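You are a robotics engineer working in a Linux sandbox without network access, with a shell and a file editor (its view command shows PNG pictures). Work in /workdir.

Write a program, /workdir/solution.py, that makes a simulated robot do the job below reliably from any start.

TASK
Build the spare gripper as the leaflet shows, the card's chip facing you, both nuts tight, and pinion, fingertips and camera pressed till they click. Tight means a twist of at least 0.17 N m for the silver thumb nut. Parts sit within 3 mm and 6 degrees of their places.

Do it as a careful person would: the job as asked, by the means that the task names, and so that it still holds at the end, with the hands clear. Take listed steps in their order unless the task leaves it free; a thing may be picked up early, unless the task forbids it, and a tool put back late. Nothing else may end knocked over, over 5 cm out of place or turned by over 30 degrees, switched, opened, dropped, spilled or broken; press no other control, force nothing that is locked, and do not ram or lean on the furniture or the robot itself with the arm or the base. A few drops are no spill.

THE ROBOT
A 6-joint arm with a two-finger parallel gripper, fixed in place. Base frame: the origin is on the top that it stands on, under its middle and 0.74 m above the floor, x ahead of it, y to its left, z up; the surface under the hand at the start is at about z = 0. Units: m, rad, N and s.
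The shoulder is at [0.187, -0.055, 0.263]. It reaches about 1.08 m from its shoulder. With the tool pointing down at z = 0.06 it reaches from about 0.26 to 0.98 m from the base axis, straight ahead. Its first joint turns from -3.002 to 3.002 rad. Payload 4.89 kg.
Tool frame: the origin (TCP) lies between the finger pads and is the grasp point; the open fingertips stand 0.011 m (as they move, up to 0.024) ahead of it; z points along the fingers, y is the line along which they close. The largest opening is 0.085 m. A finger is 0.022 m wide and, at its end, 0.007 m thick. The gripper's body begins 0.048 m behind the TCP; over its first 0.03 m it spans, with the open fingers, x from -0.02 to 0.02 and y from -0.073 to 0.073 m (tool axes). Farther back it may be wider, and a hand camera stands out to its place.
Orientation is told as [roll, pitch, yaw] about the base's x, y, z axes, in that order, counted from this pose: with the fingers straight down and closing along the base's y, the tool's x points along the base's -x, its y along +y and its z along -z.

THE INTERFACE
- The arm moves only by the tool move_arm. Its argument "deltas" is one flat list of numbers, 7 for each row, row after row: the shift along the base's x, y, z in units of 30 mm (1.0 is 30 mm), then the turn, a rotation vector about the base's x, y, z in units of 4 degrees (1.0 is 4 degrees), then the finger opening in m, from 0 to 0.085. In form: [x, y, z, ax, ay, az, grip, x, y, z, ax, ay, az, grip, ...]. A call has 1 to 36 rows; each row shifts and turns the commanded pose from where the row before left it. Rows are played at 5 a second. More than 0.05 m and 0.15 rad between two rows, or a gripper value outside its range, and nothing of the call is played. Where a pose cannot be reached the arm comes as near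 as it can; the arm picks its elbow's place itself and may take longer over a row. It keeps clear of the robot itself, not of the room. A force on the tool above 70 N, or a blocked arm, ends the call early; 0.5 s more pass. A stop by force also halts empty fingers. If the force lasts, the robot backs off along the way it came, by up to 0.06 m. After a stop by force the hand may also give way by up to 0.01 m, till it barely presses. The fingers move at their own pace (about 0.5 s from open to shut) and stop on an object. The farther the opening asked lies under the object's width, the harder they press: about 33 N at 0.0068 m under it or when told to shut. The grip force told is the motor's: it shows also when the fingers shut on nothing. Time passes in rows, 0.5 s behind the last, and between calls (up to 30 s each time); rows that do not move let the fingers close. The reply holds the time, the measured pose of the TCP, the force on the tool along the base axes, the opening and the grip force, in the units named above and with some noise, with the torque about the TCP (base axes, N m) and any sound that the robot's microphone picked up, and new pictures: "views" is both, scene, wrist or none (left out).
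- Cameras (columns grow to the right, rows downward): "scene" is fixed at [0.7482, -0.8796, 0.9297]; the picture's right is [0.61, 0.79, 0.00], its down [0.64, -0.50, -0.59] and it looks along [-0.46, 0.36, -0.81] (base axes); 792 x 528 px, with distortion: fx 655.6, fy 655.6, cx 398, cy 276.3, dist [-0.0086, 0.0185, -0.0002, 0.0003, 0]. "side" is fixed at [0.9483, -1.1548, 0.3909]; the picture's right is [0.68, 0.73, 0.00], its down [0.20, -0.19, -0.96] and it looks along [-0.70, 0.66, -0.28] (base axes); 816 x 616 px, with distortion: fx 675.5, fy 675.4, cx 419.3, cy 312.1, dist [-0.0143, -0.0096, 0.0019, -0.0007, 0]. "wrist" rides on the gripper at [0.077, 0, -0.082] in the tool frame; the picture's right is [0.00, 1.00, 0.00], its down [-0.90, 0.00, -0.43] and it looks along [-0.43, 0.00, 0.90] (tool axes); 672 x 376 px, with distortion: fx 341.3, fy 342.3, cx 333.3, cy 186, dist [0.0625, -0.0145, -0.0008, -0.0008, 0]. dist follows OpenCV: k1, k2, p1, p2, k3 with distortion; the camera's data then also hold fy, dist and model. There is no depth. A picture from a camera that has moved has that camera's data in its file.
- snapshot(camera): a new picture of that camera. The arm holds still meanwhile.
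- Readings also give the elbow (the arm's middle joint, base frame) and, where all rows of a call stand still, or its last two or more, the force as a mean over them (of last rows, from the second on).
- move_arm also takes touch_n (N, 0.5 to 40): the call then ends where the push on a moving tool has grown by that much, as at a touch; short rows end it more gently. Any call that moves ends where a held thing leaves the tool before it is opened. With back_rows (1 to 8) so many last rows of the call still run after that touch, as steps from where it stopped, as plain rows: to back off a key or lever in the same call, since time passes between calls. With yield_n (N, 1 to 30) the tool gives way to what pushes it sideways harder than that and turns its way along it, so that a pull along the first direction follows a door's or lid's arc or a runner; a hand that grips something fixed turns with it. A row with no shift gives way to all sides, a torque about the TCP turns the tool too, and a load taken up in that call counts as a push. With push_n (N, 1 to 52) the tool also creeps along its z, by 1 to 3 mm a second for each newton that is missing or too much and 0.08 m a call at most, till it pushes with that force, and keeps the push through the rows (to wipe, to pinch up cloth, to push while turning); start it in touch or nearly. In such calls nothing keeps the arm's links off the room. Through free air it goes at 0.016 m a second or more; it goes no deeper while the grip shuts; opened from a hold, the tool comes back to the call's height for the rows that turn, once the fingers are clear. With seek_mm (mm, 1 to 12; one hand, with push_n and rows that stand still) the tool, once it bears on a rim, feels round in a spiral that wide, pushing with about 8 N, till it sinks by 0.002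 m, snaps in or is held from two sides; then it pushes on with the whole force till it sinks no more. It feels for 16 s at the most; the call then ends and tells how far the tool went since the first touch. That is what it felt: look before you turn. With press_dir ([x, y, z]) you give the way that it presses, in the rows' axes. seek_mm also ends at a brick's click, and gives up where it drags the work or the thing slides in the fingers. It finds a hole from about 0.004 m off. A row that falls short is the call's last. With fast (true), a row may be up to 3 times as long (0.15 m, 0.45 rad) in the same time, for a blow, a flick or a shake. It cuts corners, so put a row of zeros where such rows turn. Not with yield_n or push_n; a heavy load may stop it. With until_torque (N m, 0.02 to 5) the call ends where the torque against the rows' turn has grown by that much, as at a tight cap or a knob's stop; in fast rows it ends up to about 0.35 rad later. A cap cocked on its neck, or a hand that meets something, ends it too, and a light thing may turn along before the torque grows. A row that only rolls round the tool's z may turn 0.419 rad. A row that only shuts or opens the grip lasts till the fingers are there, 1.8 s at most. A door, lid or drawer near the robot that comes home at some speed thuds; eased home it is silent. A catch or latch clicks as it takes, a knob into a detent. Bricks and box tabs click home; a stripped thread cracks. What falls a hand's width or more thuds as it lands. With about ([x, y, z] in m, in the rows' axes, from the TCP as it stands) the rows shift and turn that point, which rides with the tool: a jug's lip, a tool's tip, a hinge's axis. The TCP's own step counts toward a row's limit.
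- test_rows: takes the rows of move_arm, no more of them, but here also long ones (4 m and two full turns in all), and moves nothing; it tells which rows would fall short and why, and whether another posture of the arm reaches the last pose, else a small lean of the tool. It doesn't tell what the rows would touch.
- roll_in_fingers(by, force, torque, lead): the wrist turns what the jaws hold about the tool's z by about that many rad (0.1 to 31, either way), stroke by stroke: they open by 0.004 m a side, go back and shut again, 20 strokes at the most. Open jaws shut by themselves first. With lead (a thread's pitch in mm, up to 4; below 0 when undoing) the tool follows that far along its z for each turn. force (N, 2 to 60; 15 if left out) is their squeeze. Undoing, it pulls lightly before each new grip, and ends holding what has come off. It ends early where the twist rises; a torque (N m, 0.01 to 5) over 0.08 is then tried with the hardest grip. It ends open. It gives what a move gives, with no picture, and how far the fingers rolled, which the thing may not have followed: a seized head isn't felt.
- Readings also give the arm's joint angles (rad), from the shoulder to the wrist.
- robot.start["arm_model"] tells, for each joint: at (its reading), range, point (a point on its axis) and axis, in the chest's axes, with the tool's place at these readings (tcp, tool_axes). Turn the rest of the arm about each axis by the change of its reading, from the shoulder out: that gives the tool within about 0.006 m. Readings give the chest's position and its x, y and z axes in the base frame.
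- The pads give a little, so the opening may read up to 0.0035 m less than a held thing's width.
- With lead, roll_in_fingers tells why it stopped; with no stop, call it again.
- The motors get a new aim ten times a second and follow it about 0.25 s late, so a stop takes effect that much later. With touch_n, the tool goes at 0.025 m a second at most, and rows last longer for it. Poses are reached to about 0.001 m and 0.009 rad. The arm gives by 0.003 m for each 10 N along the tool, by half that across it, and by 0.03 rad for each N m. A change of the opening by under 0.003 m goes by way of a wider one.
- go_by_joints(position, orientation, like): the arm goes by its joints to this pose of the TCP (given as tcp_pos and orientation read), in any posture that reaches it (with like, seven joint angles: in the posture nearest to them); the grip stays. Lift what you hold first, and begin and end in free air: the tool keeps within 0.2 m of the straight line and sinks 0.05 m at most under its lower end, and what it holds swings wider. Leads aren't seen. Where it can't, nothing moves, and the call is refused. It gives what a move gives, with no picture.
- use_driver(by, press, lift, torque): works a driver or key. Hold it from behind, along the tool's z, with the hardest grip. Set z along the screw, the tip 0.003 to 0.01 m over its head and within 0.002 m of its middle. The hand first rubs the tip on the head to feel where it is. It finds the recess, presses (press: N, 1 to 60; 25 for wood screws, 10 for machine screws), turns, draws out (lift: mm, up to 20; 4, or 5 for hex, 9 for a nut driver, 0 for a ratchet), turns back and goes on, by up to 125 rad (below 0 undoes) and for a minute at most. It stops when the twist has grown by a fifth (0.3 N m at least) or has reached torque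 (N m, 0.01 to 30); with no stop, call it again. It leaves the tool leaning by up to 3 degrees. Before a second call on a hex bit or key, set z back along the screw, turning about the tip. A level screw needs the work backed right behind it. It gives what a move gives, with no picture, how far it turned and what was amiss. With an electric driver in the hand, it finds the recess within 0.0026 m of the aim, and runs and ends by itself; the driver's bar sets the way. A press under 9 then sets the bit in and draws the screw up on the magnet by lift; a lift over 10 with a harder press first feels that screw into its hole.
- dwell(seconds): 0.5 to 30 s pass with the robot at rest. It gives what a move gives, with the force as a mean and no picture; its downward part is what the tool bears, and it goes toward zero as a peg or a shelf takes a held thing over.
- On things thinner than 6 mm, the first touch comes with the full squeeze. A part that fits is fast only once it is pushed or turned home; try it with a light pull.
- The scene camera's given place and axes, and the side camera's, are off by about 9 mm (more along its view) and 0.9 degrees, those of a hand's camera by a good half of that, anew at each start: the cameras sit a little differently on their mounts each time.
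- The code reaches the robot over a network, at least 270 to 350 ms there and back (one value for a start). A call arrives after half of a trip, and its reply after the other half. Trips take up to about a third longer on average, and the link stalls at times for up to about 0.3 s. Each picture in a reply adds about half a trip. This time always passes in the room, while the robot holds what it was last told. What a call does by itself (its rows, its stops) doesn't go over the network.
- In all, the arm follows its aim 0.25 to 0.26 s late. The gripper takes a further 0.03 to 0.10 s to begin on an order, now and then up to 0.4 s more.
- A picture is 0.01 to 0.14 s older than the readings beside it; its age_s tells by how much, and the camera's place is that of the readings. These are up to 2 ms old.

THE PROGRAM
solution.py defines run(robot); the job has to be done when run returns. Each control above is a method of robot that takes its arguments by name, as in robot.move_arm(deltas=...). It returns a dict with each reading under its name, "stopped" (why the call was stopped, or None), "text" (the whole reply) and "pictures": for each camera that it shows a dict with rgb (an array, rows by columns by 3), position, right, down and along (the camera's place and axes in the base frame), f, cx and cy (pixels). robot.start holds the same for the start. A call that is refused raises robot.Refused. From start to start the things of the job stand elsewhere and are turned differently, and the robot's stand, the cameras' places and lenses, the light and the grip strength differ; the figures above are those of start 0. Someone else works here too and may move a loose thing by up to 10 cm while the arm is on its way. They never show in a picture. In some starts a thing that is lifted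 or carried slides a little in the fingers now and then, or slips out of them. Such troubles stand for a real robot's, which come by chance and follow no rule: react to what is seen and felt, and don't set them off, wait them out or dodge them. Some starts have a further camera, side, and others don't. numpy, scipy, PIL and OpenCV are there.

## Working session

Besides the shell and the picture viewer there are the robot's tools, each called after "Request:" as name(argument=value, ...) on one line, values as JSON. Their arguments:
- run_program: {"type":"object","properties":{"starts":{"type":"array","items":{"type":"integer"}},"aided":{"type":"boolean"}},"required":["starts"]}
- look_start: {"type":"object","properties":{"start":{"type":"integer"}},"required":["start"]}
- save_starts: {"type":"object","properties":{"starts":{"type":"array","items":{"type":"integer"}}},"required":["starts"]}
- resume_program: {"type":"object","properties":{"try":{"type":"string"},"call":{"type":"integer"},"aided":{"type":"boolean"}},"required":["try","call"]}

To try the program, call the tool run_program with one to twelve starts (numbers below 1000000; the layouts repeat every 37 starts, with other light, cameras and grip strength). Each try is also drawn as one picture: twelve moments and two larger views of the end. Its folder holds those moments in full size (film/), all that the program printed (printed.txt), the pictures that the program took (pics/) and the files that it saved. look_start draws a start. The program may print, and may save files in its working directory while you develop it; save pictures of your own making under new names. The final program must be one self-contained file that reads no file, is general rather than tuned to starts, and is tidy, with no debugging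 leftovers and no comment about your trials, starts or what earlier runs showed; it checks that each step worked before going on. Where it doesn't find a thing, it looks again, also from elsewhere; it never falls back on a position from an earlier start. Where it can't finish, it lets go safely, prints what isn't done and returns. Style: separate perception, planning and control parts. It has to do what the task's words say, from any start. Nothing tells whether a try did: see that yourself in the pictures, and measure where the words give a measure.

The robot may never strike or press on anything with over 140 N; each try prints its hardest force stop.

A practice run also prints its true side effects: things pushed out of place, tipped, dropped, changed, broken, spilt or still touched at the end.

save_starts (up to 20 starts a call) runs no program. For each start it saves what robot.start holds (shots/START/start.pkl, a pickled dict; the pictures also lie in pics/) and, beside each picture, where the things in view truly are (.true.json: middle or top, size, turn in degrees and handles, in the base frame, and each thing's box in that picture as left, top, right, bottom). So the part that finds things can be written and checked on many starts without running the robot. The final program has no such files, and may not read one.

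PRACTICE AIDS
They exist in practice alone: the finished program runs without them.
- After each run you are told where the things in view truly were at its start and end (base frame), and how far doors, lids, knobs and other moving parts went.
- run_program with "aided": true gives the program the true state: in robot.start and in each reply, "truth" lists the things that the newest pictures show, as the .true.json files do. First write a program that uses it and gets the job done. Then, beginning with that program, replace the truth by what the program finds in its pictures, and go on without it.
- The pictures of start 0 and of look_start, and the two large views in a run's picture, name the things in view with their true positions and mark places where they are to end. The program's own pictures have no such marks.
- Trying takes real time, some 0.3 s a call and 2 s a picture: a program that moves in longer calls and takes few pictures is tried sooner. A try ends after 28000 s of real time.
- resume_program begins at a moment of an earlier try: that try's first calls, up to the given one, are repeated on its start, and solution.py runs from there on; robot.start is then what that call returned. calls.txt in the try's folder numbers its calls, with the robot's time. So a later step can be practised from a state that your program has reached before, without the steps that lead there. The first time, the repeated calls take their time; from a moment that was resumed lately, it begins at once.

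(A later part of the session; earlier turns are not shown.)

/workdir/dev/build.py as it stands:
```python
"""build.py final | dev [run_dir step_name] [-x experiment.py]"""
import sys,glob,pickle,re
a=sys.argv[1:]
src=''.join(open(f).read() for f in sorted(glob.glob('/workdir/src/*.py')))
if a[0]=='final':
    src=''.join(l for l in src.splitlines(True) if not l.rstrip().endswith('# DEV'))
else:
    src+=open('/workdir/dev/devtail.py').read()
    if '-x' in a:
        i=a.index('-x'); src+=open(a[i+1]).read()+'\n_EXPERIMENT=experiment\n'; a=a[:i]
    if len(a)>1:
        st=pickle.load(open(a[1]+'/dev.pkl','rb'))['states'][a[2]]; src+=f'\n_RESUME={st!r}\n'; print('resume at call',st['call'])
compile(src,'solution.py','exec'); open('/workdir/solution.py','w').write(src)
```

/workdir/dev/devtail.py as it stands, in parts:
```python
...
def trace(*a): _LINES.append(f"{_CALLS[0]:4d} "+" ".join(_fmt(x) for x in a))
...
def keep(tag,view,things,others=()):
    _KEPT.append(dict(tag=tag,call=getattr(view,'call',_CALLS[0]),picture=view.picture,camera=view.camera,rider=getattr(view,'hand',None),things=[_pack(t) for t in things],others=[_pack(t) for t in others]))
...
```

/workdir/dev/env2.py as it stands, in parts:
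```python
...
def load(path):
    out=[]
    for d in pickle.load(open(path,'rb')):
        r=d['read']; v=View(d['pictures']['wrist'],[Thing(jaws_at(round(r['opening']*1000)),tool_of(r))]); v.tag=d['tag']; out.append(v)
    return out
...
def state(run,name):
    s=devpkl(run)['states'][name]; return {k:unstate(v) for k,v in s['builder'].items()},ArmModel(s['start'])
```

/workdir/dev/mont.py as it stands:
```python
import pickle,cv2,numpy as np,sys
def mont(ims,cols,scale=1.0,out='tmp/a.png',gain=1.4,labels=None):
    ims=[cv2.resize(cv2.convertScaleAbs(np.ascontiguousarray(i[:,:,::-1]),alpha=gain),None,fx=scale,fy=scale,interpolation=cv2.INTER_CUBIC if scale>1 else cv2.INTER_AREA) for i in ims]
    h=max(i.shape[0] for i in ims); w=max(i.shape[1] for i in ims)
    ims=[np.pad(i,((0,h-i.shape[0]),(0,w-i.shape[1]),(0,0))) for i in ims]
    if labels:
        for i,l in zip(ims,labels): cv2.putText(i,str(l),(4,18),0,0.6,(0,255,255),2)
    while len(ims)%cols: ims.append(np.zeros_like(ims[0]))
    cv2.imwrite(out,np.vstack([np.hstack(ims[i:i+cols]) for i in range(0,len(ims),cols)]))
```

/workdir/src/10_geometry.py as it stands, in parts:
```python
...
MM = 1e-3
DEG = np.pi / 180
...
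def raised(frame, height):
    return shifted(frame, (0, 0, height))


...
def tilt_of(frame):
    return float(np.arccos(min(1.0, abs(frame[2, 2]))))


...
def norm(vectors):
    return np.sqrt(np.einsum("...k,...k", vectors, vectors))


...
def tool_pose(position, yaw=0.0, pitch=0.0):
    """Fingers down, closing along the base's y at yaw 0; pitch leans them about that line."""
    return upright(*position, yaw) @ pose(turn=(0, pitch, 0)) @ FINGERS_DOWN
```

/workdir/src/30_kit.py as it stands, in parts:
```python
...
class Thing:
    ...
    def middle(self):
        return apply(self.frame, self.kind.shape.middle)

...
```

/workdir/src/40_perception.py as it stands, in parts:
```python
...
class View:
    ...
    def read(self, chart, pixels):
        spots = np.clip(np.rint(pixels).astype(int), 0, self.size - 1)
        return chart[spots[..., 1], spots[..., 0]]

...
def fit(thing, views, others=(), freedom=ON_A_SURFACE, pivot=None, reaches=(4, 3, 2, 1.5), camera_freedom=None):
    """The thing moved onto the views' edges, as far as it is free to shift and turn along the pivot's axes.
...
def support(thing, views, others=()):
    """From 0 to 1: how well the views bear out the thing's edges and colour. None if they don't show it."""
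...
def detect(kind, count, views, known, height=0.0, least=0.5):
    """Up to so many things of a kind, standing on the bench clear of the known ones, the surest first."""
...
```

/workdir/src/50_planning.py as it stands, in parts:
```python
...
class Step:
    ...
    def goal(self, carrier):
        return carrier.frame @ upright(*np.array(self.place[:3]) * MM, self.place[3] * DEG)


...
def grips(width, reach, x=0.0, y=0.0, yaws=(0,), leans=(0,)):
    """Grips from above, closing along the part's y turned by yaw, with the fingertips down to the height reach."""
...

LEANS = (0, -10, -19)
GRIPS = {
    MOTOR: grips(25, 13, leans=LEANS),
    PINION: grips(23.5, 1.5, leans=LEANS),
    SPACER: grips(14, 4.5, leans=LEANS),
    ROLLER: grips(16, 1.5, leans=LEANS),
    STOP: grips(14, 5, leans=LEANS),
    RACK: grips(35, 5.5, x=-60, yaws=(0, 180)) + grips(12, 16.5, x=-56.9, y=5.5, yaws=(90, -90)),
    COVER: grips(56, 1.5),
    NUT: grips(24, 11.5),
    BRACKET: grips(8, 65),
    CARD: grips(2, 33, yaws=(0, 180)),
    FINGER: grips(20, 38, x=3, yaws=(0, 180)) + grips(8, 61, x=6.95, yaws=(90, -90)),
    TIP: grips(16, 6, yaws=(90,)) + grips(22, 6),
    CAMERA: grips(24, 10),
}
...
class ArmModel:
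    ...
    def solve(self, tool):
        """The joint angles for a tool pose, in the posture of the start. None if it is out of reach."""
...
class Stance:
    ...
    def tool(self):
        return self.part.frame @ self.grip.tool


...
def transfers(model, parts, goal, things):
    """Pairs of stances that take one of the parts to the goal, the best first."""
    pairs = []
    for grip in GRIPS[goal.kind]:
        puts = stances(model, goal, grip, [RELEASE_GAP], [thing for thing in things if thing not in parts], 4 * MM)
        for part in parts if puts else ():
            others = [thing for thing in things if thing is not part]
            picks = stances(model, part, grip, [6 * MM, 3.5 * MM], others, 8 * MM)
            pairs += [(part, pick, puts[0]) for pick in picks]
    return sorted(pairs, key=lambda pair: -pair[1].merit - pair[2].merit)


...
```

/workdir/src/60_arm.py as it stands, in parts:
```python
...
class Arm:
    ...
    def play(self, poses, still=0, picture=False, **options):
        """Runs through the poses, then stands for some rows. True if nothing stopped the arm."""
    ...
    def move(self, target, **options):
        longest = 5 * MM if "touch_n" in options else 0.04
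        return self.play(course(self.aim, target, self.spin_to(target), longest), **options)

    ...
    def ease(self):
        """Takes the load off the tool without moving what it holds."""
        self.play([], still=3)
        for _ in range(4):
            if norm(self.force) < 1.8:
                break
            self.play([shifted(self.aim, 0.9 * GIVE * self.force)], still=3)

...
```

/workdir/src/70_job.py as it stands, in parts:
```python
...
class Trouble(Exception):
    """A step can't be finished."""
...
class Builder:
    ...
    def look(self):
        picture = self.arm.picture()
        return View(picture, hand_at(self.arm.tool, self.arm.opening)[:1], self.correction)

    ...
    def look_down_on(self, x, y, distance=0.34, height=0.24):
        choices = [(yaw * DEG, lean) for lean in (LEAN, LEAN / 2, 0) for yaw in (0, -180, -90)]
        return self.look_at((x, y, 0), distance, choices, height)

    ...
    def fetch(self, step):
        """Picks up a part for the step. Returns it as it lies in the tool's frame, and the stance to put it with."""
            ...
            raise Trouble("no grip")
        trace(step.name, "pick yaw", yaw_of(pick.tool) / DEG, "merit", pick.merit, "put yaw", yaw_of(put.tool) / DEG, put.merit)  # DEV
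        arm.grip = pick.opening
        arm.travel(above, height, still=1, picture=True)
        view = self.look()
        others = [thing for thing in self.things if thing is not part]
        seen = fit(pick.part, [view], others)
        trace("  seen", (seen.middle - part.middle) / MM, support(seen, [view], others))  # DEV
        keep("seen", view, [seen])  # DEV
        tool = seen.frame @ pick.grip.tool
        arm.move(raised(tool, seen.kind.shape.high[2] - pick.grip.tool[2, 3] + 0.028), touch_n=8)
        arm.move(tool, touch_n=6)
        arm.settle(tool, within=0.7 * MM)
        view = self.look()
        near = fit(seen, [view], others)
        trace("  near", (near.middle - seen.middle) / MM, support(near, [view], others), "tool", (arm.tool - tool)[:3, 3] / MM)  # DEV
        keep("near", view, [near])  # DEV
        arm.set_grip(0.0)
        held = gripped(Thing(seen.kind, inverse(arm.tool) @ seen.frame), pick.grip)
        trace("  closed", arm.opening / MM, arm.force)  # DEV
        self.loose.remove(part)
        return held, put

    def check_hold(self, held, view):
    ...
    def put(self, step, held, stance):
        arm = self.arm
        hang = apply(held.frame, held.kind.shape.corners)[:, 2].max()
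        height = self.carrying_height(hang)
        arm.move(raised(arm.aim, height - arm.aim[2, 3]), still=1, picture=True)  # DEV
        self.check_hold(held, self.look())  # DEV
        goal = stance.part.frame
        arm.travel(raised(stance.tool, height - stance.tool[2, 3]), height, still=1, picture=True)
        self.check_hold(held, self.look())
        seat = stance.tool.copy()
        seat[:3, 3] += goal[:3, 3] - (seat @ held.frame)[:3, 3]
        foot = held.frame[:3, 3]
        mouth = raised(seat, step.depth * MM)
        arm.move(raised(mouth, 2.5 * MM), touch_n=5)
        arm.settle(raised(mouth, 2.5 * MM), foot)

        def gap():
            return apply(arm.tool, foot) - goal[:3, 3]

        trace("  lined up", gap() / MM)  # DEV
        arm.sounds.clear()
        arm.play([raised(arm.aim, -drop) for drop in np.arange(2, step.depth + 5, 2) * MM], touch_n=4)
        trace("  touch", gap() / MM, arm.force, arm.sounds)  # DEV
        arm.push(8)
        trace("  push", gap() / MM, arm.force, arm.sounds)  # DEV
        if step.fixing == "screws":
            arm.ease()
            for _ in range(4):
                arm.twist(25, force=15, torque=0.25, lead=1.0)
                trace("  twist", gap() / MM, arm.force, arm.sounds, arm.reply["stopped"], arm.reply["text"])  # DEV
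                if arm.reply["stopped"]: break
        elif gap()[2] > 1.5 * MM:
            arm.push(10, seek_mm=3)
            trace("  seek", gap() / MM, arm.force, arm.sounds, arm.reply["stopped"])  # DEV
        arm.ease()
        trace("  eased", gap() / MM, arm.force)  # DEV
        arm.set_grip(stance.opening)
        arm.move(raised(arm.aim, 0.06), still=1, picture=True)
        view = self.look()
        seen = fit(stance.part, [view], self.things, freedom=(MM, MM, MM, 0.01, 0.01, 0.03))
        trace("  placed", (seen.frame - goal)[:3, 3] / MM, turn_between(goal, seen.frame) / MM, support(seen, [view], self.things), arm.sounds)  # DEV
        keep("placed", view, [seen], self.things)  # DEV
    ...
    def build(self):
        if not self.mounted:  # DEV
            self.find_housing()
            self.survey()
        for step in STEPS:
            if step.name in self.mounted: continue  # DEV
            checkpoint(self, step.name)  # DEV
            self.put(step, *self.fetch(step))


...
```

```bash
cd /workdir && cut -c1-330 runs/014_start0/trace.txt
```

```text
  93 right spacer pick yaw -75.00 merit 0.65 put yaw -89.89 0.45
  94   seen [-0.27 0.54 -0.00] 0.91
  98   near [0.15 0.22 0.00] 0.90 tool [-0.37 -0.11 -0.02]
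  99   closed 13.60 [-0.08 -0.08 -0.04]
 100   hold [-1.7 -0.13 1.3] [-0.01 57.4 -0.07] 0.65 0.80 13.60
 101   hold [-1.0 0.41 1.5] [0.05 -39.9 0.29] 0.66 0.77 13.60
 106   lined up [0.09 0.36 33.9]
 107   touch [0.43 0.34 1.1] [-3.1 -2.6 0.70] []
 108   push [0.33 0.50 0.40] [-2.8 -0.47 7.3] []
 112   eased [0.29 0.56 0.40] [-0.69 -0.57 0.40]
 114   placed [0.86 0.47 0.00] [-11.7 7.3 -0.04] 0.89 []
 115 back roller pick yaw -74.94 merit 1.00 put yaw -44.89 0.53
 116   seen [0.41 0.47 -0.00] 0.79
 120   near [0.31 -0.73 0.00] 0.62 tool [0.31 -0.46 -0.05]
 121   closed 15.90 [0.04 0.02 0.04]
 122   hold [-0.71 -0.01 -0.23] [-0.02 69.6 0.07] 0.59 0.82 15.90
 123   hold [-0.93 0.41 0.19] [-0.35 -28.5 0.07] 0.34 0.78 15.90
 125   lined up [-0.02 -0.23 13.2]
 126   touch [-0.52 -0.93 10.0] [0.00 -0.40 0.40] []
 127   push [-0.48 -0.49 9.4] [-0.12 2.5 7.2] []
 128      > the tool went since the first touch: [0.0, 0.0005, -0.0095] stopped in row 5: it sank and bears again, or is held from two sides; the commanded pose is now the measured one
 128   seek [-0.60 -0.07 -0.20] [0.49 1.8 6.0] [] stopped in row 5: it sank and bears again, or is held from two sides; the commanded pose is now the measured one
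 129   eased [-0.60 -0.07 -0.30] [-0.41 0.13 -0.12]
 131   placed [-0.39 0.12 0.41] [-5.1 -1.8 -0.01] 0.83 []
 132 front roller pick yaw -89.98 merit 0.65 put yaw -44.89 0.18
 133   seen [-0.01 -0.13 -0.00] 0.77
 136   near [-0.04 -0.95 0.00] 0.63 tool [-0.33 -0.09 0.31]
 137   closed 15.80 [0.03 -0.32 0.02]
 138   hold [-0.38 0.55 -0.47] [0.06 44.4 0.41] 0.61 0.79 15.80
 139   hold [-1.0 0.37 0.60] [-0.16 -27.1 0.35] 0.58 0.83 15.80
 144   lined up [-0.43 -0.49 12.4]
 145   touch [-0.23 -0.29 9.3] [0.20 1.1 -0.70] []
 146   push [-0.29 -0.48 0.00] [0.42 1.3 3.1] []
 150   eased [-0.32 -0.47 -0.10] [0.03 0.04 0.32]
 152   placed [-0.13 -0.18 0.62] [-10.7 -6.5 0.02] 0.81 []
 153 left end stop pick yaw -30.03 merit 1.00 put yaw -89.89 1.00
 154   seen [0.45 -0.77 -0.00] 0.96
 157   near [0.26 0.13 0.00] 0.92 tool [-0.74 0.02 -0.09]
 158   closed 14.00 [0.15 -0.14 0.05]
 159   hold [-0.90 0.03 0.65] [0.13 -19.4 -0.00] 0.63 0.80 14.00
 160   hold [-0.36 0.22 0.57] [0.05 -22.4 -0.03] 0.76 0.85 14.00
 161   lined up [-0.11 0.18 12.6]
 162   touch [-0.23 0.10 8.1] [-0.20 -0.20 0.60] []
 163   push [-0.14 0.03 0.10] [-1.9 -1.4 3.4] []
 168   eased [-0.41 0.13 0.00] [-0.20 -1.2 -0.08]
 170   placed [-0.07 0.18 -0.19] [-3.8 8.9 0.01] 0.93 []
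 171 right end stop pick yaw -75.02 merit 1.00 put yaw -74.89 1.00
 172   seen [0.25 -0.35 -0.00] 0.95
 175   near [0.12 0.03 0.00] 0.97 tool [0.09 -0.09 0.61]
 176   closed 13.60 [0.39 0.13 -0.22]
 177   hold [-0.54 0.47 0.61] [-0.01 -19.4 0.02] 0.70 0.85 13.60
 178   hold [-0.38 0.18 0.67] [0.27 -15.0 0.01] 0.79 0.82 13.60
 183   lined up [0.49 0.81 13.0]
 184   touch [-0.11 0.61 9.9] [0.20 -0.60 0.10] []
 185   push [-0.33 -0.17 2.6] [1.9 -2.0 1.1] []
 186      > the tool went since the first touch: [0.001, 0.0, 0.0001] stopped in row 5: it sank and bears again, or is held from two sides; the commanded pose is now the measured one
 186   seek [0.58 -0.07 0.00] [0.62 -0.73 7.6] [] stopped in row 5: it sank and bears again, or is held from two sides; the commanded pose is now the measured one
 187   eased [0.58 -0.17 0.00] [-1.1 -0.66 0.19]
 189   placed [0.74 -0.61 -0.31] [-5.7 10.0 0.01] 0.93 []
 190 front rack pick yaw 1.86 merit 0.95 put yaw 0.11 0.80
 191   seen [0.23 0.11 -0.00] 0.79
 195   near [-0.01 0.44 -0.00] 0.69 tool [0.52 0.31 0.10]
 196   closed 12.10 [-0.05 0.04 0.20]
 197   hold [0.06 0.28 -0.28] [-7.1 16.3 0.72] 0.65 0.73 12.10
 198   hold [0.22 0.29 -0.82] [-5.6 13.1 0.93] 0.49 0.72 12.10
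 203   lined up [-0.35 0.03 14.5]
 204   touch [0.95 -0.37 -0.01] [0.30 -0.10 0.20] []
 205   push [0.93 -0.75 -0.11] [-1.1 2.0 7.4] []
 208   eased [0.06 0.32 0.09] [0.77 -0.30 0.68]
 210   placed [-0.39 0.39 -0.01] [-2.9 3.6 -0.72] 0.82 []
 211 back rack pick yaw -177.84 merit 0.95 put yaw 0.11 0.80
 213   seen [-0.09 -0.02 -0.00] 0.91
 218   near [-0.23 -0.08 -0.00] 0.90 tool [0.06 0.67 -0.10]
 219   closed 11.90 [-0.06 0.42 0.49]
 220   hold [0.39 0.17 -0.52] [0.19 -27.7 -4.6] 0.77 0.94 11.90
 222   hold [-1.6 0.01 1.0] [-2.0 42.0 -4.6] 0.21 0.73 11.90
 223   lined up [0.11 0.33 15.2]
 224   touch [-0.09 -0.27 -0.21] [-0.30 0.10 0.70] []
 225   push [-0.09 -0.49 -0.42] [-0.34 1.4 7.6] []
 228   eased [-0.10 0.02 -0.32] [-0.50 0.07 0.12]
 230   placed [0.58 0.34 0.29] [5.2 9.8 -0.26] 0.84 []
 231 cover pick yaw -104.01 merit 1.00 put yaw -89.89 1.00
 232   seen [0.15 -0.17 -0.00] 0.88
 235   near [0.11 -0.09 -0.00] 0.96 tool [-0.17 0.30 0.40]
 236   closed 56.10 [-0.15 0.16 0.23]
 237   hold [-0.36 0.26 -0.06] [2.4 0.74 -0.65] 0.76 0.95 56.10
 238   hold [-0.72 0.35 -0.46] [1.6 -0.56 -0.94] 0.42 0.98 56.10
 239   lined up [0.06 0.33 21.3]
 240   touch [-0.24 0.63 0.40] [1.2 -0.20 0.70] []
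 241   push [-0.41 -0.32 0.20] [-0.09 1.7 7.1] []
 244   eased [-0.64 0.98 0.30] [0.07 0.20 0.76]
 246   placed [-0.55 0.37 0.25] [2.1 1.0 2.4] 0.95 []
 247 left nut pick yaw -59.92 merit 1.00 put yaw -74.89 1.00
 248   seen [0.08 -0.16 0.00] 0.71
 252   near [0.20 -0.05 0.00] 0.88 tool [0.48 -0.41 0.05]
 253   closed 24.70 [-0.01 0.02 0.08]
 254   hold [0.42 -0.03 -1.0] [-0.38 21.9 0.00] 0.82 0.91 24.70
 255   hold [0.11 -0.03 -0.99] [0.30 16.7 0.01] 0.67 0.94 24.70
 260   lined up [-0.16 -0.44 13.4]
 261   touch [-0.26 -0.14 5.8] [-0.90 -0.30 0.10] []
 262   push [-0.26 -0.14 5.8] [-0.17 2.3 7.3] []
 266      > fingers rolled: 18.5 strokes: 7
 266   twist [-0.36 -0.30 3.6] [-0.15 0.19 0.00] [] None time: 827.5
tcp_pos: [0.2699, -0.5197, 0.1212]
orientation: [0.012, -0.002, 2.178]
force: [-0.5, -0.3, 0.1]
mean force: [-0.15, 0.19, 0.0]
moment: [-0.02, 0.01, 0.01]
opening: 0.0375
finger_force: 0.0
joint angles: [-1.422, 0.429, 0.0, 1.963, 2.396, 1.583, 2.683]
elbow: [0.0908, -0.1766, 0.6487]
chest position: [0.0001, -0.0, 0.2629]
chest axes: [[1.0, 0.0, 0.0], [0.0, 1.0, 0.0], [0.0, 0.0, 1.0]]
fingers rolled: 18.5
strokes: 7
 267      > fingers rolled: 15.708 strokes: 6
 267   twist [-0.23 -0.39 0.90] [0.07 0.04 0.05] [] None time: 887.1
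tcp_pos: [0.2699, -0.5201, 0.1185]
orientation: [0.004, -0.007, 2.169]
force: [0.4, 0.9, 1.0]
mean force: [0.07, 0.04, 0.05]
moment: [-0.02, 0.01, 0.0]
opening: 0.0375
finger_force: 0.0
joint angles: [-1.426, 0.436, 0.0, 1.958, 2.388, 1.576, 2.688]
elbow: [0.0929, -0.1759, 0.6473]
chest position: [0.0001, -0.0, 0.2629]
chest axes: [[1.0, 0.0, 0.0], [0.0, 1.0, 0.0], [0.0, 0.0, 1.0]]
fingers rolled: 15.708
strokes: 6
 268      > fingers rolled: 3.63 strokes: 4 stopped: the twist at the wrist rose to the torque asked for
 268   twist [-1.2 0.61 0.90] [0.01 -0.14 0.07] [] the twist at the wrist rose to the torque asked for time: 920.0
tcp_pos: [0.2696, -0.5201, 0.1185]
orientation: [0.005, 0.005, -0.567]
force: [0.1, 0.0, -0.7]
mean force: [0.01, -0.14, 0.07]
moment: [0.03, 0.01, 0.02]
opening: 0.0369
finger_force: 0.1
joint angles: [-1.429, 0.436, 0.0, 1.957, 2.384, 1.571, -0.86]
elbow: [0.091, -0.1763, 0.6505]
chest position: [0.0001, -0.0, 0.2629]
chest axes: [[1.0, 0.0, 0.0], [0.0, 1.0, 0.0], [0.0, 0.0, 1.0]]
fingers rolled: 3.63
strokes: 4
stopped: the twist at the wrist rose to the torque asked for
 269   eased [-1.2 0.61 0.90] [0.28 0.19 0.11]
 271   placed [-0.31 0.85 1.7] [-3.1 -8.7 0.01] 0.75 []
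 272 right nut pick yaw -45.00 merit 1.00 put yaw -74.89 1.00
 273   seen [0.11 0.01 0.00] 0.74
 276   near [0.17 -0.28 -0.00] 0.88 tool [0.16 -0.25 0.25]
 277   closed 24.70 [-0.06 -0.12 0.00]
 278   hold [0.26 0.19 -1.2] [0.54 16.7 0.03] 0.66 0.91 24.70
 279   hold [0.41 0.22 -0.95] [0.08 14.7 0.02] 0.79 0.95 24.70
 280   lined up [0.07 -0.26 14.1]
 281   touch [-0.13 -0.06 6.1] [-0.50 1.1 -0.80] []
 282   push [-0.13 -0.16 6.0] [-0.45 2.4 7.2] []
 287      > fingers rolled: 18.5 strokes: 7
 287   twist [0.76 -1.1 3.4] [-0.12 0.25 -0.03] [] None time: 1029.6
tcp_pos: [0.2705, -0.4607, 0.1213]
orientation: [0.0, 0.01, 2.185]
force: [-0.6, -0.7, 0.4]
mean force: [-0.12, 0.25, -0.03]
moment: [-0.02, 0.0, -0.02]
opening: 0.0371
finger_force: 0.1
joint angles: [-1.414, 0.328, 0.0, 2.128, 2.464, 1.566, 2.686]
elbow: [0.0883, -0.1352, 0.6666]
chest position: [0.0001, -0.0, 0.2629]
chest axes: [[1.0, 0.0, 0.0], [0.0, 1.0, 0.0], [0.0, 0.0, 1.0]]
fingers rolled: 18.5
strokes: 7
 288      > fingers rolled: 18.85 strokes: 7
 288   twist [-0.34 -0.11 0.61] [-0.28 0.20 0.11] [] None time: 1097.2
tcp_pos: [0.2698, -0.4595, 0.1185]
orientation: [0.012, 0.008, 2.177]
force: [-0.4, -0.2, -0.1]
mean force: [-0.28, 0.2, 0.11]
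moment: [-0.01, 0.02, 0.01]
opening: 0.0371
finger_force: 0.1
joint angles: [-1.407, 0.333, 0.0, 2.131, 2.478, 1.578, 2.698]
elbow: [0.0872, -0.1328, 0.6649]
chest position: [0.0001, -0.0, 0.2629]
chest axes: [[1.0, 0.0, 0.0], [0.0, 1.0, 0.0], [0.0, 0.0, 1.0]]
fingers rolled: 18.85
strokes: 7
 289      > fingers rolled: 0.541 strokes: 2 stopped: the twist at the wrist rose to the torque asked for
 289   twist [-0.47 0.27 0.50] [0.09 -0.06 -0.09] [] the twist at the wrist rose to the torque asked for time: 1118.8
tcp_pos: [0.2696, -0.4596, 0.1184]
orientation: [-0.004, -0.014, -0.773]
force: [0.4, -0.1, 0.3]
mean force: [0.09, -0.06, -0.09]
moment: [0.01, 0.01, -0.01]
opening: 0.0371
finger_force: 0.0
joint angles: [-1.414, 0.332, 0.0, 2.135, 2.482, 1.566, -0.641]
elbow: [0.0873, -0.1369, 0.6669]
chest position: [0.0001, -0.0, 0.2629]
chest axes: [[1.0, 0.0, 0.0], [0.0, 1.0, 0.0], [0.0, 0.0, 1.0]]
fingers rolled: 0.541
strokes: 2
stopped: the twist at the wrist rose to the torque asked for
 290   eased [-0.47 0.27 0.50] [-0.16 0.13 0.08]
 292   placed [-0.43 0.52 1.5] [-6.0 -1.8 -0.00] 0.80 []
 293 bracket pick yaw -86.26 merit 1.00 put yaw -89.89 1.00
 294   seen [0.50 0.21 0.00] 0.87
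 297   near [-0.09 -0.04 0.00] 0.89 tool [0.04 -0.03 -0.27]
 298   closed 8.00 [-0.01 -0.03 0.48]
 299   hold [-0.09 -0.11 0.31] [5.4 2.8 -1.8] 0.73 0.89 8.00
 300   hold [0.05 0.03 -0.02] [2.7 31.4 -1.4] 0.76 0.81 8.00
 304   lined up [-0.21 0.17 20.4]
 305   touch [-0.21 -0.23 0.00] [-0.10 0.00 -0.40] []
 306   push [-0.11 -0.63 -0.10] [-0.31 1.6 7.2] []
 309   eased [-0.31 -0.42 0.10] [-0.08 -0.25 0.25]
 311   placed [-0.03 0.50 0.68] [0.60 -3.5 9.7] 0.84 []
 312 card pick yaw -84.61 merit 1.00 put yaw -89.89 1.00
 313   seen [0.16 -0.58 0.00] 0.82
 316   near [0.16 0.45 0.00] 0.55 tool [-0.49 0.43 -0.11]
 317   closed 1.50 [-0.16 0.07 0.18]
 318   hold [0.31 0.24 -0.92] [2.9 -1.5 -0.56] 0.46 0.51 1.50
 319   hold [-0.09 0.46 -0.06] [4.0 10.5 0.05] 0.16 0.33 1.50
 322   lined up [-0.30 -0.03 18.1]
 323   touch [-0.00 0.53 0.00] [-0.10 0.00 2.2] []
 324   push [0.04 0.55 -0.10] [-1.4 0.20 7.3] []
 328   eased [0.04 0.57 0.00] [-0.58 -0.62 0.02]
 330   placed [0.04 0.32 0.05] [-1.2 16.1 5.1] 0.46 []
 331 left finger pick yaw -71.06 merit 1.00 put yaw -89.93 0.99
 332   seen [0.51 0.09 0.00] 0.77
 339   near [0.11 -0.16 0.00] 0.78 tool [-0.22 -0.55 0.16]
 340   closed 19.80 [-0.14 0.08 0.27]
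 341   hold [1.3 0.67 -1.0] [-0.29 -3.9 0.27] 0.50 0.79 19.80
 342   hold [1.2 0.53 -1.2] [1.4 -4.8 4.2] 0.58 0.81 19.80
 345   lined up [0.15 0.23 18.2]
 346   touch [0.87 -0.07 -0.04] [0.30 0.40 0.70] []
 347   push [0.87 -0.25 -0.05] [-0.56 1.6 7.2] []
 351   eased [0.94 0.03 0.66] [-0.12 0.26 -0.26]
 353   placed [0.94 0.45 1.2] [-5.4 -2.3 -3.7] 0.77 []
 354 right finger pick yaw -35.67 merit 0.99 put yaw -179.91 0.92
 355   seen [0.07 -0.00 -0.00] 0.88
 358   near [0.60 -0.50 0.00] 0.86 tool [0.15 -0.66 0.63]
 359   closed 7.70 [0.10 -0.20 -0.07]
 360   hold [-1.5 0.03 0.84] [2.2 13.1 -0.90] 0.84 0.95 7.70
 361   hold [-0.62 -0.05 0.28] [-0.10 12.2 -0.88] 0.85 0.90 7.70
 363   lined up [-0.07 0.31 18.3]
 364   touch [-0.27 -0.07 -0.28] [0.40 0.20 -0.10] []
 365   push [0.05 -0.47 -0.48] [-1.1 0.77 7.1] []
 368   eased [-0.08 0.71 -0.56] [-0.24 0.11 0.33]
 370   placed [0.30 0.96 -0.17] [-3.2 -7.7 -11.2] 0.87 []
 371 left fingertip pick yaw -54.86 merit 1.00 put yaw -90.14 0.98
 372   seen [0.02 -0.22 -0.00] 0.90
 375   near [0.25 -0.16 -0.00] 0.90 tool [0.14 0.45 0.24]
 376   closed 21.60 [0.14 -0.04 0.08]
 377   hold [-0.81 0.00 0.42] [1.3 37.1 -4.5] 0.62 0.94 21.60
 378   hold [0.60 0.00 -1.1] [1.2 -11.4 -4.8] 0.83 0.93 21.60
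 379   lined up [0.22 -0.11 15.8]
 380   touch [0.62 0.29 -0.59] [-0.90 0.30 0.70] []
 381      > heard: snap
 381   push [0.68 -0.40 -1.7] [-1.1 -0.01 6.4] [snap]
 385   eased [0.02 -0.01 -1.6] [0.02 0.14 0.72]
 387   placed [-0.46 -0.42 -1.4] [4.2 0.56 -0.19] 0.93 [snap]
 388 right fingertip pick yaw -90.52 merit 0.99 put yaw -90.55 0.99
 389   seen [0.28 -0.14 -0.00] 0.93
 392   near [0.10 0.05 0.00] 0.93 tool [-0.39 0.24 0.54]
 393   closed 22.00 [-0.13 -0.12 -0.26]
 394   hold [0.67 0.00 -1.3] [1.0 -14.4 -4.1] 0.67 0.87 22.00
 395   hold [-0.59 0.00 0.07] [1.0 33.7 -3.2] 0.63 0.85 22.00
 398   lined up [-0.28 0.12 15.6]
 399      > heard: snap
 399   touch [0.09 0.22 -0.42] [-0.50 0.00 -0.40] [snap]
 400   push [-0.12 -0.18 -0.72] [0.40 0.53 7.8] [snap]
 403   eased [-0.68 1.3 -0.82] [0.06 0.11 0.75]
 405   placed [-0.77 1.3 -0.93] [0.81 4.0 -0.50] 0.91 [snap]
 405 real time 764.77 cpu 55.77
```

View /workdir/runs/014_start0/film.png

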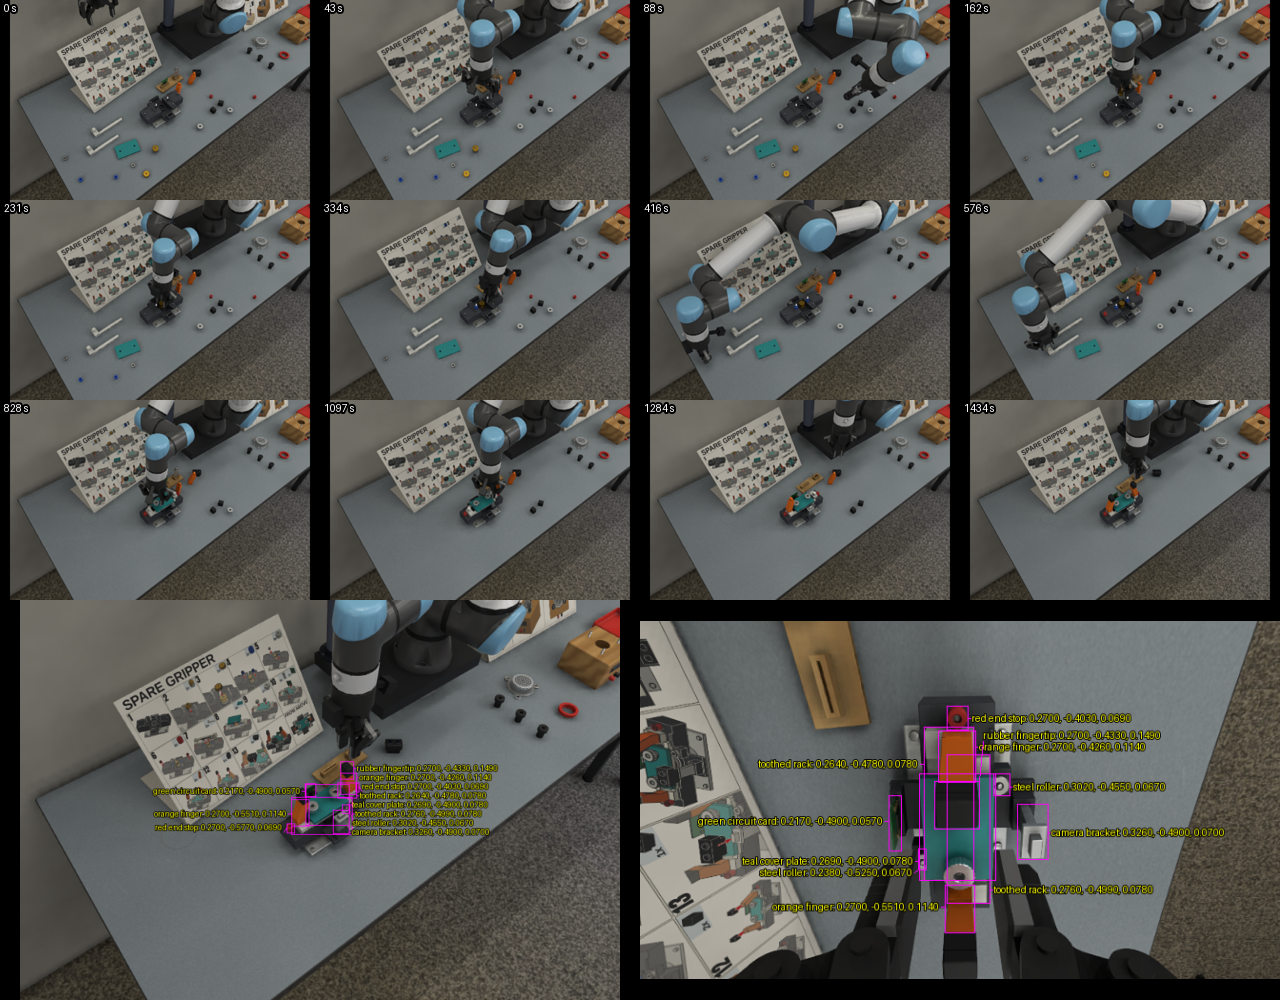

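```bash
cd /workdir
cat > tmp/g5.py <<'EOF'
exec(open('dev/env2.py').read())
b,model=state('013_start0','right spacer')
model.limits=model.limits+(-2,2)
for p in ((0.1964,-0.2126),(0.166,-0.191)):
  for z in (0.0,0.034,0.09,0.154,0.2):
    for yaw,lean in ((53,0),(-127,0),(-127,15),(-127,-15),(53,15),(53,-15)):
        a=model.solve(tool_pose((*p,z),yaw*DEG,lean*DEG)); print(p,z,yaw,lean,None if a is None else a.round(2)) if z in(0.034,0.154) else 0
EOF
export OMP_NUM_THREADS=1 OPENBLAS_NUM_THREADS=1; timeout 500 python3 tmp/g5.py; python3 - <<'EOF'
import pickle,numpy as np
for s in range(0,40,3):
    d=pickle.load(open(f'/workdir/shots/{s}/start.pkl','rb')); print(s,np.round(d['arm_model']['point'][0],3),d['chest position'],d['tcp_pos'],list(d['pictures']))
EOF
```

```text
(0.1964, -0.2126) 0.034 53 0 [-1.56  0.31  2.87  3.18  1.57 -2.48]
(0.1964, -0.2126) 0.034 -127 0 [-1.56  0.31  2.87  3.18  1.57  0.66]
(0.1964, -0.2126) 0.034 -127 15 [-1.71  0.21  2.78  2.76  1.44  0.49]
(0.1964, -0.2126) 0.034 -127 -15 [-1.35  0.57  2.91  3.66  1.77  0.85]
(0.1964, -0.2126) 0.034 53 15 [-1.35  0.57  2.91  3.66  1.77 -2.29]
(0.1964, -0.2126) 0.034 53 -15 [-1.71  0.21  2.78  2.76  1.44 -2.65]
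(0.1964, -0.2126) 0.154 53 0 [-1.56 -0.47  2.72  2.25  1.57 -2.48]
(0.1964, -0.2126) 0.154 -127 0 [-1.56 -0.47  2.72  2.25  1.57  0.66]
(0.1964, -0.2126) 0.154 -127 15 [-1.71 -0.37  2.63  2.03  1.44  0.49]
(0.1964, -0.2126) 0.154 -127 -15 [-1.35 -0.43  2.79  2.53  1.77  0.85]
(0.1964, -0.2126) 0.154 53 15 [-1.35 -0.43  2.79  2.53  1.77 -2.29]
(0.1964, -0.2126) 0.154 53 -15 [-1.71 -0.37  2.63  2.03  1.44 -2.65]
(0.166, -0.191) 0.034 53 0 [-1.72  0.36  2.98  3.34  1.57 -2.65]
(0.166, -0.191) 0.034 -127 0 [-1.73  0.36  2.98  3.34  1.57  0.49]
(0.166, -0.191) 0.034 -127 15 [-1.86  0.17  2.86  2.79  1.48  0.35]
(0.166, -0.191) 0.034 -127 -15 [-1.5   0.98  3.04  4.22  1.74  0.69]
(0.166, -0.191) 0.034 53 15 [-1.5   0.98  3.04  4.22  1.74 -2.45]
(0.166, -0.191) 0.034 53 -15 [-1.86  0.17  2.86  2.79  1.48 -2.8 ]
(0.166, -0.191) 0.154 53 0 [-1.72 -0.67  2.78  2.1   1.57 -2.65]
(0.166, -0.191) 0.154 -127 0 [-1.73 -0.67  2.78  2.1   1.57  0.49]
(0.166, -0.191) 0.154 -127 15 [-1.86 -0.52  2.68  1.92  1.48  0.35]
(0.166, -0.191) 0.154 -127 -15 [-1.5  -0.69  2.87  2.38  1.74  0.69]
(0.166, -0.191) 0.154 53 15 [-1.5  -0.69  2.87  2.38  1.74 -2.45]
(0.166, -0.191) 0.154 53 -15 [-1.86 -0.52  2.68  1.92  1.48 -2.8 ]
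0 [0.06 0.   0.  ] [0.0001, -0.0, 0.2629] [-0.0324, -0.5495, 0.3394] ['scene', 'wrist', 'side']
3 [0.06 0.   0.  ] [0.0001, -0.0002, 0.263] [0.1906, -0.6056, 0.3598] ['scene', 'wrist', 'side']
6 [0.06 0.   0.  ] [0.0001, -0.0001, 0.263] [0.5903, -0.2314, 0.3543] ['scene', 'wrist', 'side']
9 [0.06 0.   0.  ] [-0.0001, -0.0, 0.2631] [0.3123, -0.488, 0.3463] ['scene', 'wrist', 'side']
12 [0.06 0.   0.  ] [-0.0001, 0.0001, 0.2631] [0.025, -0.5564, 0.2907] ['scene', 'wrist', 'side']
15 [0.06 0.   0.  ] [0.0001, -0.0001, 0.263] [0.4007, -0.3889, 0.3431] ['scene', 'wrist', 'side']
18 [0.06 0.   0.  ] [-0.0013, -0.0002, 0.2629] [0.4393, -0.295, 0.3571] ['scene', 'wrist', 'side']
21 [0.06 0.   0.  ] [-0.0002, 0.0001, 0.2629] [0.241, -0.5082, 0.3555] ['scene', 'wrist', 'side']
24 [0.06 0.   0.  ] [-0.0001, -0.0002, 0.263] [0.5074, -0.1076, 0.3348] ['scene', 'wrist', 'side']
27 [0.06 0.   0.  ] [0.0002, 0.0, 0.263] [0.3628, -0.2831, 0.277] ['scene', 'wrist', 'side']
30 [0.06 0.   0.  ] [0.0, -0.0002, 0.263] [0.2426, -0.4542, 0.3246] ['scene', 'wrist', 'side']
33 [0.06 0.   0.  ] [-0.0002, -0.0, 0.263] [0.4643, -0.1308, 0.3056] ['scene', 'wrist', 'side']
36 [0.06 0.   0.  ] [-0.0001, -0.0001, 0.2631] [0.1615, -0.4072, 0.296] ['scene', 'wrist', 'side']
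39 [0.06 0.   0.  ] [0.0001, -0.0, 0.263] [0.0891, -0.4411, 0.3616] ['scene', 'wrist', 'side']
```

```bash
cd /workdir && python3 - <<'EOF'
p='src/50_planning.py'; s=open(p).read()
s=s.replace("LEANS = (0, -10, -19)\n","LEANS = (0, -10, -19, 10, 19)\n")
for k in ("COVER: grips(56, 1.5","BRACKET: grips(8, 65","CARD: grips(2, 33, yaws=(0, 180)","CAMERA: grips(24, 10","TIP: grips(16, 6, yaws=(90,)"):
    s=s.replace(k+")",k+", leans=LEANS)")
s=s.replace("grips(20, 38, x=3, yaws=(0, 180))","grips(20, 38, x=3, yaws=(0, 180), leans=LEANS)")
s=s.replace('''    for grip in GRIPS[goal.kind]:
        puts''','''    for grip in sorted(GRIPS[goal.kind], key=lambda grip: tilt_of(grip.tool)):
        if pairs and tilt_of(grip.tool) > tilt_of(pairs[0][1].tool) + 0.05:
            break
        puts''')
open(p,'w').write(s)
p='src/70_job.py'; s=open(p).read()
s=s.replace('''        keep("seen", view, [seen])  # DEV
''','''        keep("seen", view, [seen])  # DEV
        trace("  others", [(t.kind.name[:4], round(m, 2)) for t in others for m in [support(fit(t, [view], others, reaches=(3, 2)), [view], others)] if m is not None and m < 0.5])  # DEV
        if (support(seen, [view], others) or 0) < 0.4 or norm(seen.middle - part.middle) > 4 * MM:  # DEV
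            view = self.look_down_on(*part.middle[:2])  # DEV
            found = detect(step.kind, 1, [view], others) if view else []  # DEV
            trace("  MOVED", [(t.middle - part.middle) / MM for t in found])  # DEV
            keep("moved", view, found, others)  # DEV
            self.loose.remove(part); self.loose += found  # DEV
            return self.fetch(step)  # DEV
''')
s=s.replace('''        self.check_hold(held, self.look())  # DEV
''','''        self.check_hold(held, self.look())  # DEV
        if arm.reply["stopped"] or arm.opening < stance.grip.width - 3 * MM: raise Trouble("dropped in lift")  # DEV
''')
s=s.replace('''        self.check_hold(held, self.look())
        seat''','''        self.check_hold(held, self.look())
        if arm.reply["stopped"] or arm.opening < stance.grip.width - 3 * MM: raise Trouble("dropped in travel")  # DEV
        seat''')
s=s.replace('''        trace("  lined up", gap() / MM)  # DEV
''','''        trace("  lined up", gap() / MM)  # DEV
        self.check_hold(held, self.look())  # DEV
''')
s=s.replace(''', arm.reply["stopped"], arm.reply["text"])''',''', arm.reply["stopped"])''')
s=s.replace('''            self.put(step, *self.fetch(step))
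''','''            try:  # DEV
                self.put(step, *self.fetch(step))
            except Trouble as trouble:  # DEV
                trace("TROUBLE", step.name, trouble, self.arm.tool[:3, 3]); print(step.name, trouble)  # DEV
                self.arm.play([], still=3, views="both")  # DEV
                self.arm.move(raised(self.arm.aim, 0.05))  # DEV
                self.mounted[step.name] = Thing(step.kind, step.goal(self.mounted[step.onto]))  # DEV
''')
open(p,'w').write(s)
EOF
python3 dev/build.py dev
```

```text
(no output)
```

Request:
run_program(starts=[1,2,4,5,6,8,9,10])

```text
start 1: the simulator could not run this start; take another

start 2: the simulator could not run this start; take another

start 4: the simulator could not run this start; take another

start 5: the program ran to its end; ended at 1400 s after 371 calls; force stops 0; side effects: none; picture: runs/015_start5/film.png
truly, at the start (base frame, m): gear motor middle [0.462, -0.571, 0.019], turned 120.0 degrees; teal cover plate middle [0.334, -0.663, 0.004], turned 55.0 degrees; blue spacer middle [0.345, -0.866, 0.006], turned 70.0 degrees; steel roller middle [0.471, -0.71, 0.005], turned 58.0 degrees; red end stop middle [0.306, -0.264, 0.007], turned 105.0 degrees; toothed rack middle [0.241, -0.756, 0.016], turned 89.0 degrees; orange finger middle [0.369, -0.428, 0.037], turned 79.0 degrees; blue spacer middle [0.452, -0.764, 0.006], turned 59.0 degrees; steel roller middle [0.276, -0.879, 0.005], turned 91.0 degrees; red end stop middle [0.418, -0.115, 0.007], turned 92.0 degrees; toothed rack middle [0.177, -0.725, 0.016], turned 90.0 degrees; orange finger middle [0.236, -0.213, 0.037], turned 116.0 degrees; green circuit card middle [0.161, -0.282, 0.031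], turned 87.0 degrees; camera bracket middle [0.168, -0.207, 0.045], turned 87.0 degrees; brass pinion middle [0.417, -0.702, 0.005], turned 113.0 degrees; rubber fingertip middle [0.258, -0.28, 0.012], turned 100.0 degrees
truly, at the end (base frame, m): gear motor middle [0.27, -0.49, 0.053], turned 105.0 degrees; teal cover plate middle [0.27, -0.489, 0.078], turned 90.0 degrees; blue spacer middle [0.27, -0.46, 0.068], turned 162.0 degrees; steel roller middle [0.302, -0.455, 0.067], turned 88.0 degrees; red end stop middle [0.27, -0.403, 0.069], turned 59.0 degrees; toothed rack middle [0.276, -0.498, 0.078], turned 90.0 degrees; orange finger middle [0.271, -0.55, 0.114], turned 90.0 degrees; blue spacer middle [0.27, -0.521, 0.068], turned 59.0 degrees; steel roller middle [0.238, -0.525, 0.067], turned 137.0 degrees; red end stop middle [0.27, -0.577, 0.069], turned 47.0 degrees; toothed rack middle [0.265, -0.482, 0.078], turned -90.0 degrees; orange finger middle [0.236, -0.213, 0.037], turned 116.0 degrees; green circuit card middle [0.161, -0.282, 0.031], turned 87.0 degrees; camera bracket middle [0.168, -0.207, 0.045], turned 87.0 degrees; brass pinion middle [0.367, -0.772, 0.005], turned 114.0 degrees; rubber fingertip middle [0.271, -0.543, 0.149], turned 90.0 degrees
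pinion dropped in lift
bracket no grip
card no grip
right finger no grip
camera no grip

start 6: the program ran to its end; ended at 1680 s after 468 calls; force stops 0; side effects: none; picture: runs/015_start6/film.png
truly, at the start (base frame, m): gear motor middle [0.383, -0.579, 0.019], turned 74.0 degrees; teal cover plate middle [0.328, -0.687, 0.004], turned 92.0 degrees; blue spacer middle [0.387, -0.692, 0.006], turned 51.0 degrees; steel roller middle [0.461, -0.705, 0.005], turned 107.0 degrees; red end stop middle [0.449, -0.319, 0.007], turned 116.0 degrees; toothed rack middle [0.241, -0.757, 0.016], turned 85.0 degrees; orange finger middle [0.372, -0.378, 0.037], turned 91.0 degrees; blue spacer middle [0.415, -0.795, 0.006], turned 121.0 degrees; steel roller middle [0.364, -0.836, 0.005], turned 128.0 degrees; red end stop middle [0.378, -0.058, 0.007], turned 101.0 degrees; toothed rack middle [0.106, -0.725, 0.016], turned 115.0 degrees; orange finger middle [0.265, -0.362, 0.037], turned 54.0 degrees; green circuit card middle [0.145, -0.402, 0.031], turned 57.0 degrees; camera bracket middle [0.185, -0.338, 0.045], turned 57.0 degrees; brass pinion middle [0.418, -0.748, 0.005], turned 103.0 degrees; rubber fingertip middle [0.258, -0.275, 0.012], turned 115.0 degrees
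truly, at the end (base frame, m): gear motor middle [0.27, -0.49, 0.053], turned 76.0 degrees; teal cover plate middle [0.271, -0.491, 0.078], turned 90.0 degrees; blue spacer middle [0.27, -0.461, 0.068], turned 6.0 degrees; steel roller middle [0.302, -0.455, 0.067], turned 137.0 degrees; red end stop middle [0.27, -0.403, 0.069], turned 100.0 degrees; toothed rack middle [0.264, -0.482, 0.078], turned -90.0 degrees; orange finger middle [0.271, -0.556, 0.114], turned 90.0 degrees; blue spacer middle [0.27, -0.519, 0.068], turned 120.0 degrees; steel roller middle [0.238, -0.525, 0.067], turned 157.0 degrees; red end stop middle [0.27, -0.577, 0.069], turned 58.0 degrees; toothed rack middle [0.276, -0.503, 0.078], turned 90.0 degrees; orange finger middle [0.27, -0.43, 0.114], turned -90.0 degrees; green circuit card middle [0.215, -0.49, 0.057], turned -90.0 degrees; camera bracket middle [0.326, -0.49, 0.07], turned 90.0 degrees; brass pinion middle [0.27, -0.49, 0.068], turned 105.0 degrees; rubber fingertip middle [0.27, -0.437, 0.149], turned 89.0 degrees

start 8: the simulator could not run this start; take another

start 9: the program ran to its end; ended at 1625 s after 439 calls; force stops 0; side effects: none; picture: runs/015_start9/film.png
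truly, at the start (base frame, m): gear motor middle [0.437, -0.631, 0.019], turned 125.0 degrees; teal cover plate middle [0.335, -0.661, 0.004], turned 89.0 degrees; blue spacer middle [0.465, -0.803, 0.006], turned 52.0 degrees; steel roller middle [0.463, -0.73, 0.005], turned 69.0 degrees; red end stop middle [0.307, -0.177, 0.007], turned 105.0 degrees; toothed rack middle [0.244, -0.749, 0.016], turned 99.0 degrees; orange finger middle [0.261, -0.336, 0.037], turned 121.0 degrees; blue spacer middle [0.375, -0.871, 0.006], turned 61.0 degrees; steel roller middle [0.331, -0.794, 0.005], turned 123.0 degrees; red end stop middle [0.37, -0.184, 0.007], turned 56.0 degrees; toothed rack middle [0.168, -0.753, 0.016], turned 90.0 degrees; orange finger middle [0.247, -0.208, 0.037], turned 54.0 degrees; green circuit card middle [0.185, -0.389, 0.031], turned 84.0 degrees; camera bracket middle [0.192, -0.314, 0.045], turned 84.0 degrees; brass pinion middle [0.4, -0.731, 0.005], turned 74.0 degrees; rubber fingertip middle [0.38, -0.307, 0.012], turned 107.0 degrees
truly, at the end (base frame, m): gear motor middle [0.27, -0.49, 0.053], turned 125.0 degrees; teal cover plate middle [0.271, -0.49, 0.078], turned 90.0 degrees; blue spacer middle [0.27, -0.52, 0.068], turned 52.0 degrees; steel roller middle [0.238, -0.525, 0.067], turned 98.0 degrees; red end stop middle [0.27, -0.403, 0.069], turned 60.0 degrees; toothed rack middle [0.276, -0.499, 0.078], turned 90.0 degrees; orange finger middle [0.27, -0.551, 0.114], turned 90.0 degrees; blue spacer middle [0.27, -0.46, 0.068], turned 166.0 degrees; steel roller middle [0.302, -0.455, 0.067], turned 152.0 degrees; red end stop middle [0.27, -0.577, 0.069], turned 26.0 degrees; toothed rack middle [0.264, -0.48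, 0.078], turned -90.0 degrees; orange finger middle [0.27, -0.428, 0.114], turned -90.0 degrees; green circuit card middle [0.185, -0.389, 0.031], turned 84.0 degrees; camera bracket middle [0.326, -0.49, 0.07], turned 90.0 degrees; brass pinion middle [0.27, -0.49, 0.068], turned 74.0 degrees; rubber fingertip middle [0.27, -0.544, 0.149], turned 89.0 degrees
card no grip

start 10: the program ran to its end; ended at 1203 s after 353 calls; force stops 2, the hardest at 78 N; side effects: none; picture: runs/015_start10/film.png
truly, at the start (base frame, m): gear motor middle [0.355, -0.536, 0.019], turned 84.0 degrees; teal cover plate middle [0.352, -0.661, 0.004], turned 106.0 degrees; blue spacer middle [0.355, -0.832, 0.006], turned 82.0 degrees; steel roller middle [0.33, -0.767, 0.005], turned 114.0 degrees; red end stop middle [0.282, -0.254, 0.007], turned 109.0 degrees; toothed rack middle [0.26, -0.652, 0.016], turned 79.0 degrees; orange finger middle [0.311, -0.372, 0.037], turned 77.0 degrees; blue spacer middle [0.346, -0.869, 0.006], turned 58.0 degrees; steel roller middle [0.217, -0.771, 0.005], turned 70.0 degrees; red end stop middle [0.431, -0.109, 0.007], turned 95.0 degrees; toothed rack middle [0.165, -0.623, 0.016], turned 108.0 degrees; orange finger middle [0.295, -0.306, 0.037], turned 118.0 degrees; green circuit card middle [0.171, -0.33, 0.031], turned 103.0 degrees; camera bracket middle [0.152, -0.257, 0.045], turned 103.0 degrees; brass pinion middle [0.438, -0.673, 0.005], turned 95.0 degrees; rubber fingertip middle [0.453, -0.449, 0.012], turned 84.0 degrees
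truly, at the end (base frame, m): gear motor middle [0.355, -0.536, 0.019], turned 84.0 degrees; teal cover plate middle [0.271, -0.49, 0.078], turned 90.0 degrees; blue spacer middle [0.27, -0.52, 0.068], turned 83.0 degrees; steel roller middle [0.302, -0.455, 0.067], turned 145.0 degrees; red end stop middle [0.27, -0.577, 0.069], turned 110.0 degrees; toothed rack middle [0.26, -0.652, 0.016], turned 79.0 degrees; orange finger middle [0.311, -0.372, 0.037], turned 77.0 degrees; blue spacer middle [0.27, -0.46, 0.068], turned 147.0 degrees; steel roller middle [0.238, -0.525, 0.067], turned 116.0 degrees; red end stop middle [0.27, -0.403, 0.069], turned 49.0 degrees; toothed rack middle [0.276, -0.498, 0.078], turned 89.0 degrees; orange finger middle [0.269, -0.55, 0.114], turned 90.0 degrees; green circuit card middle [0.17, -0.329, 0.031], turned 103.0 degrees; camera bracket middle [0.326, -0.49, 0.07], turned 90.0 degrees; brass pinion middle [0.269, -0.489, 0.039], turned 90.0 degrees; rubber fingertip middle [0.453, -0.449, 0.012], turned 84.0 degrees
motor no grip
back rack no grip
left nut dropped in lift
card no grip
right finger no grip
right fingertip no grip
```

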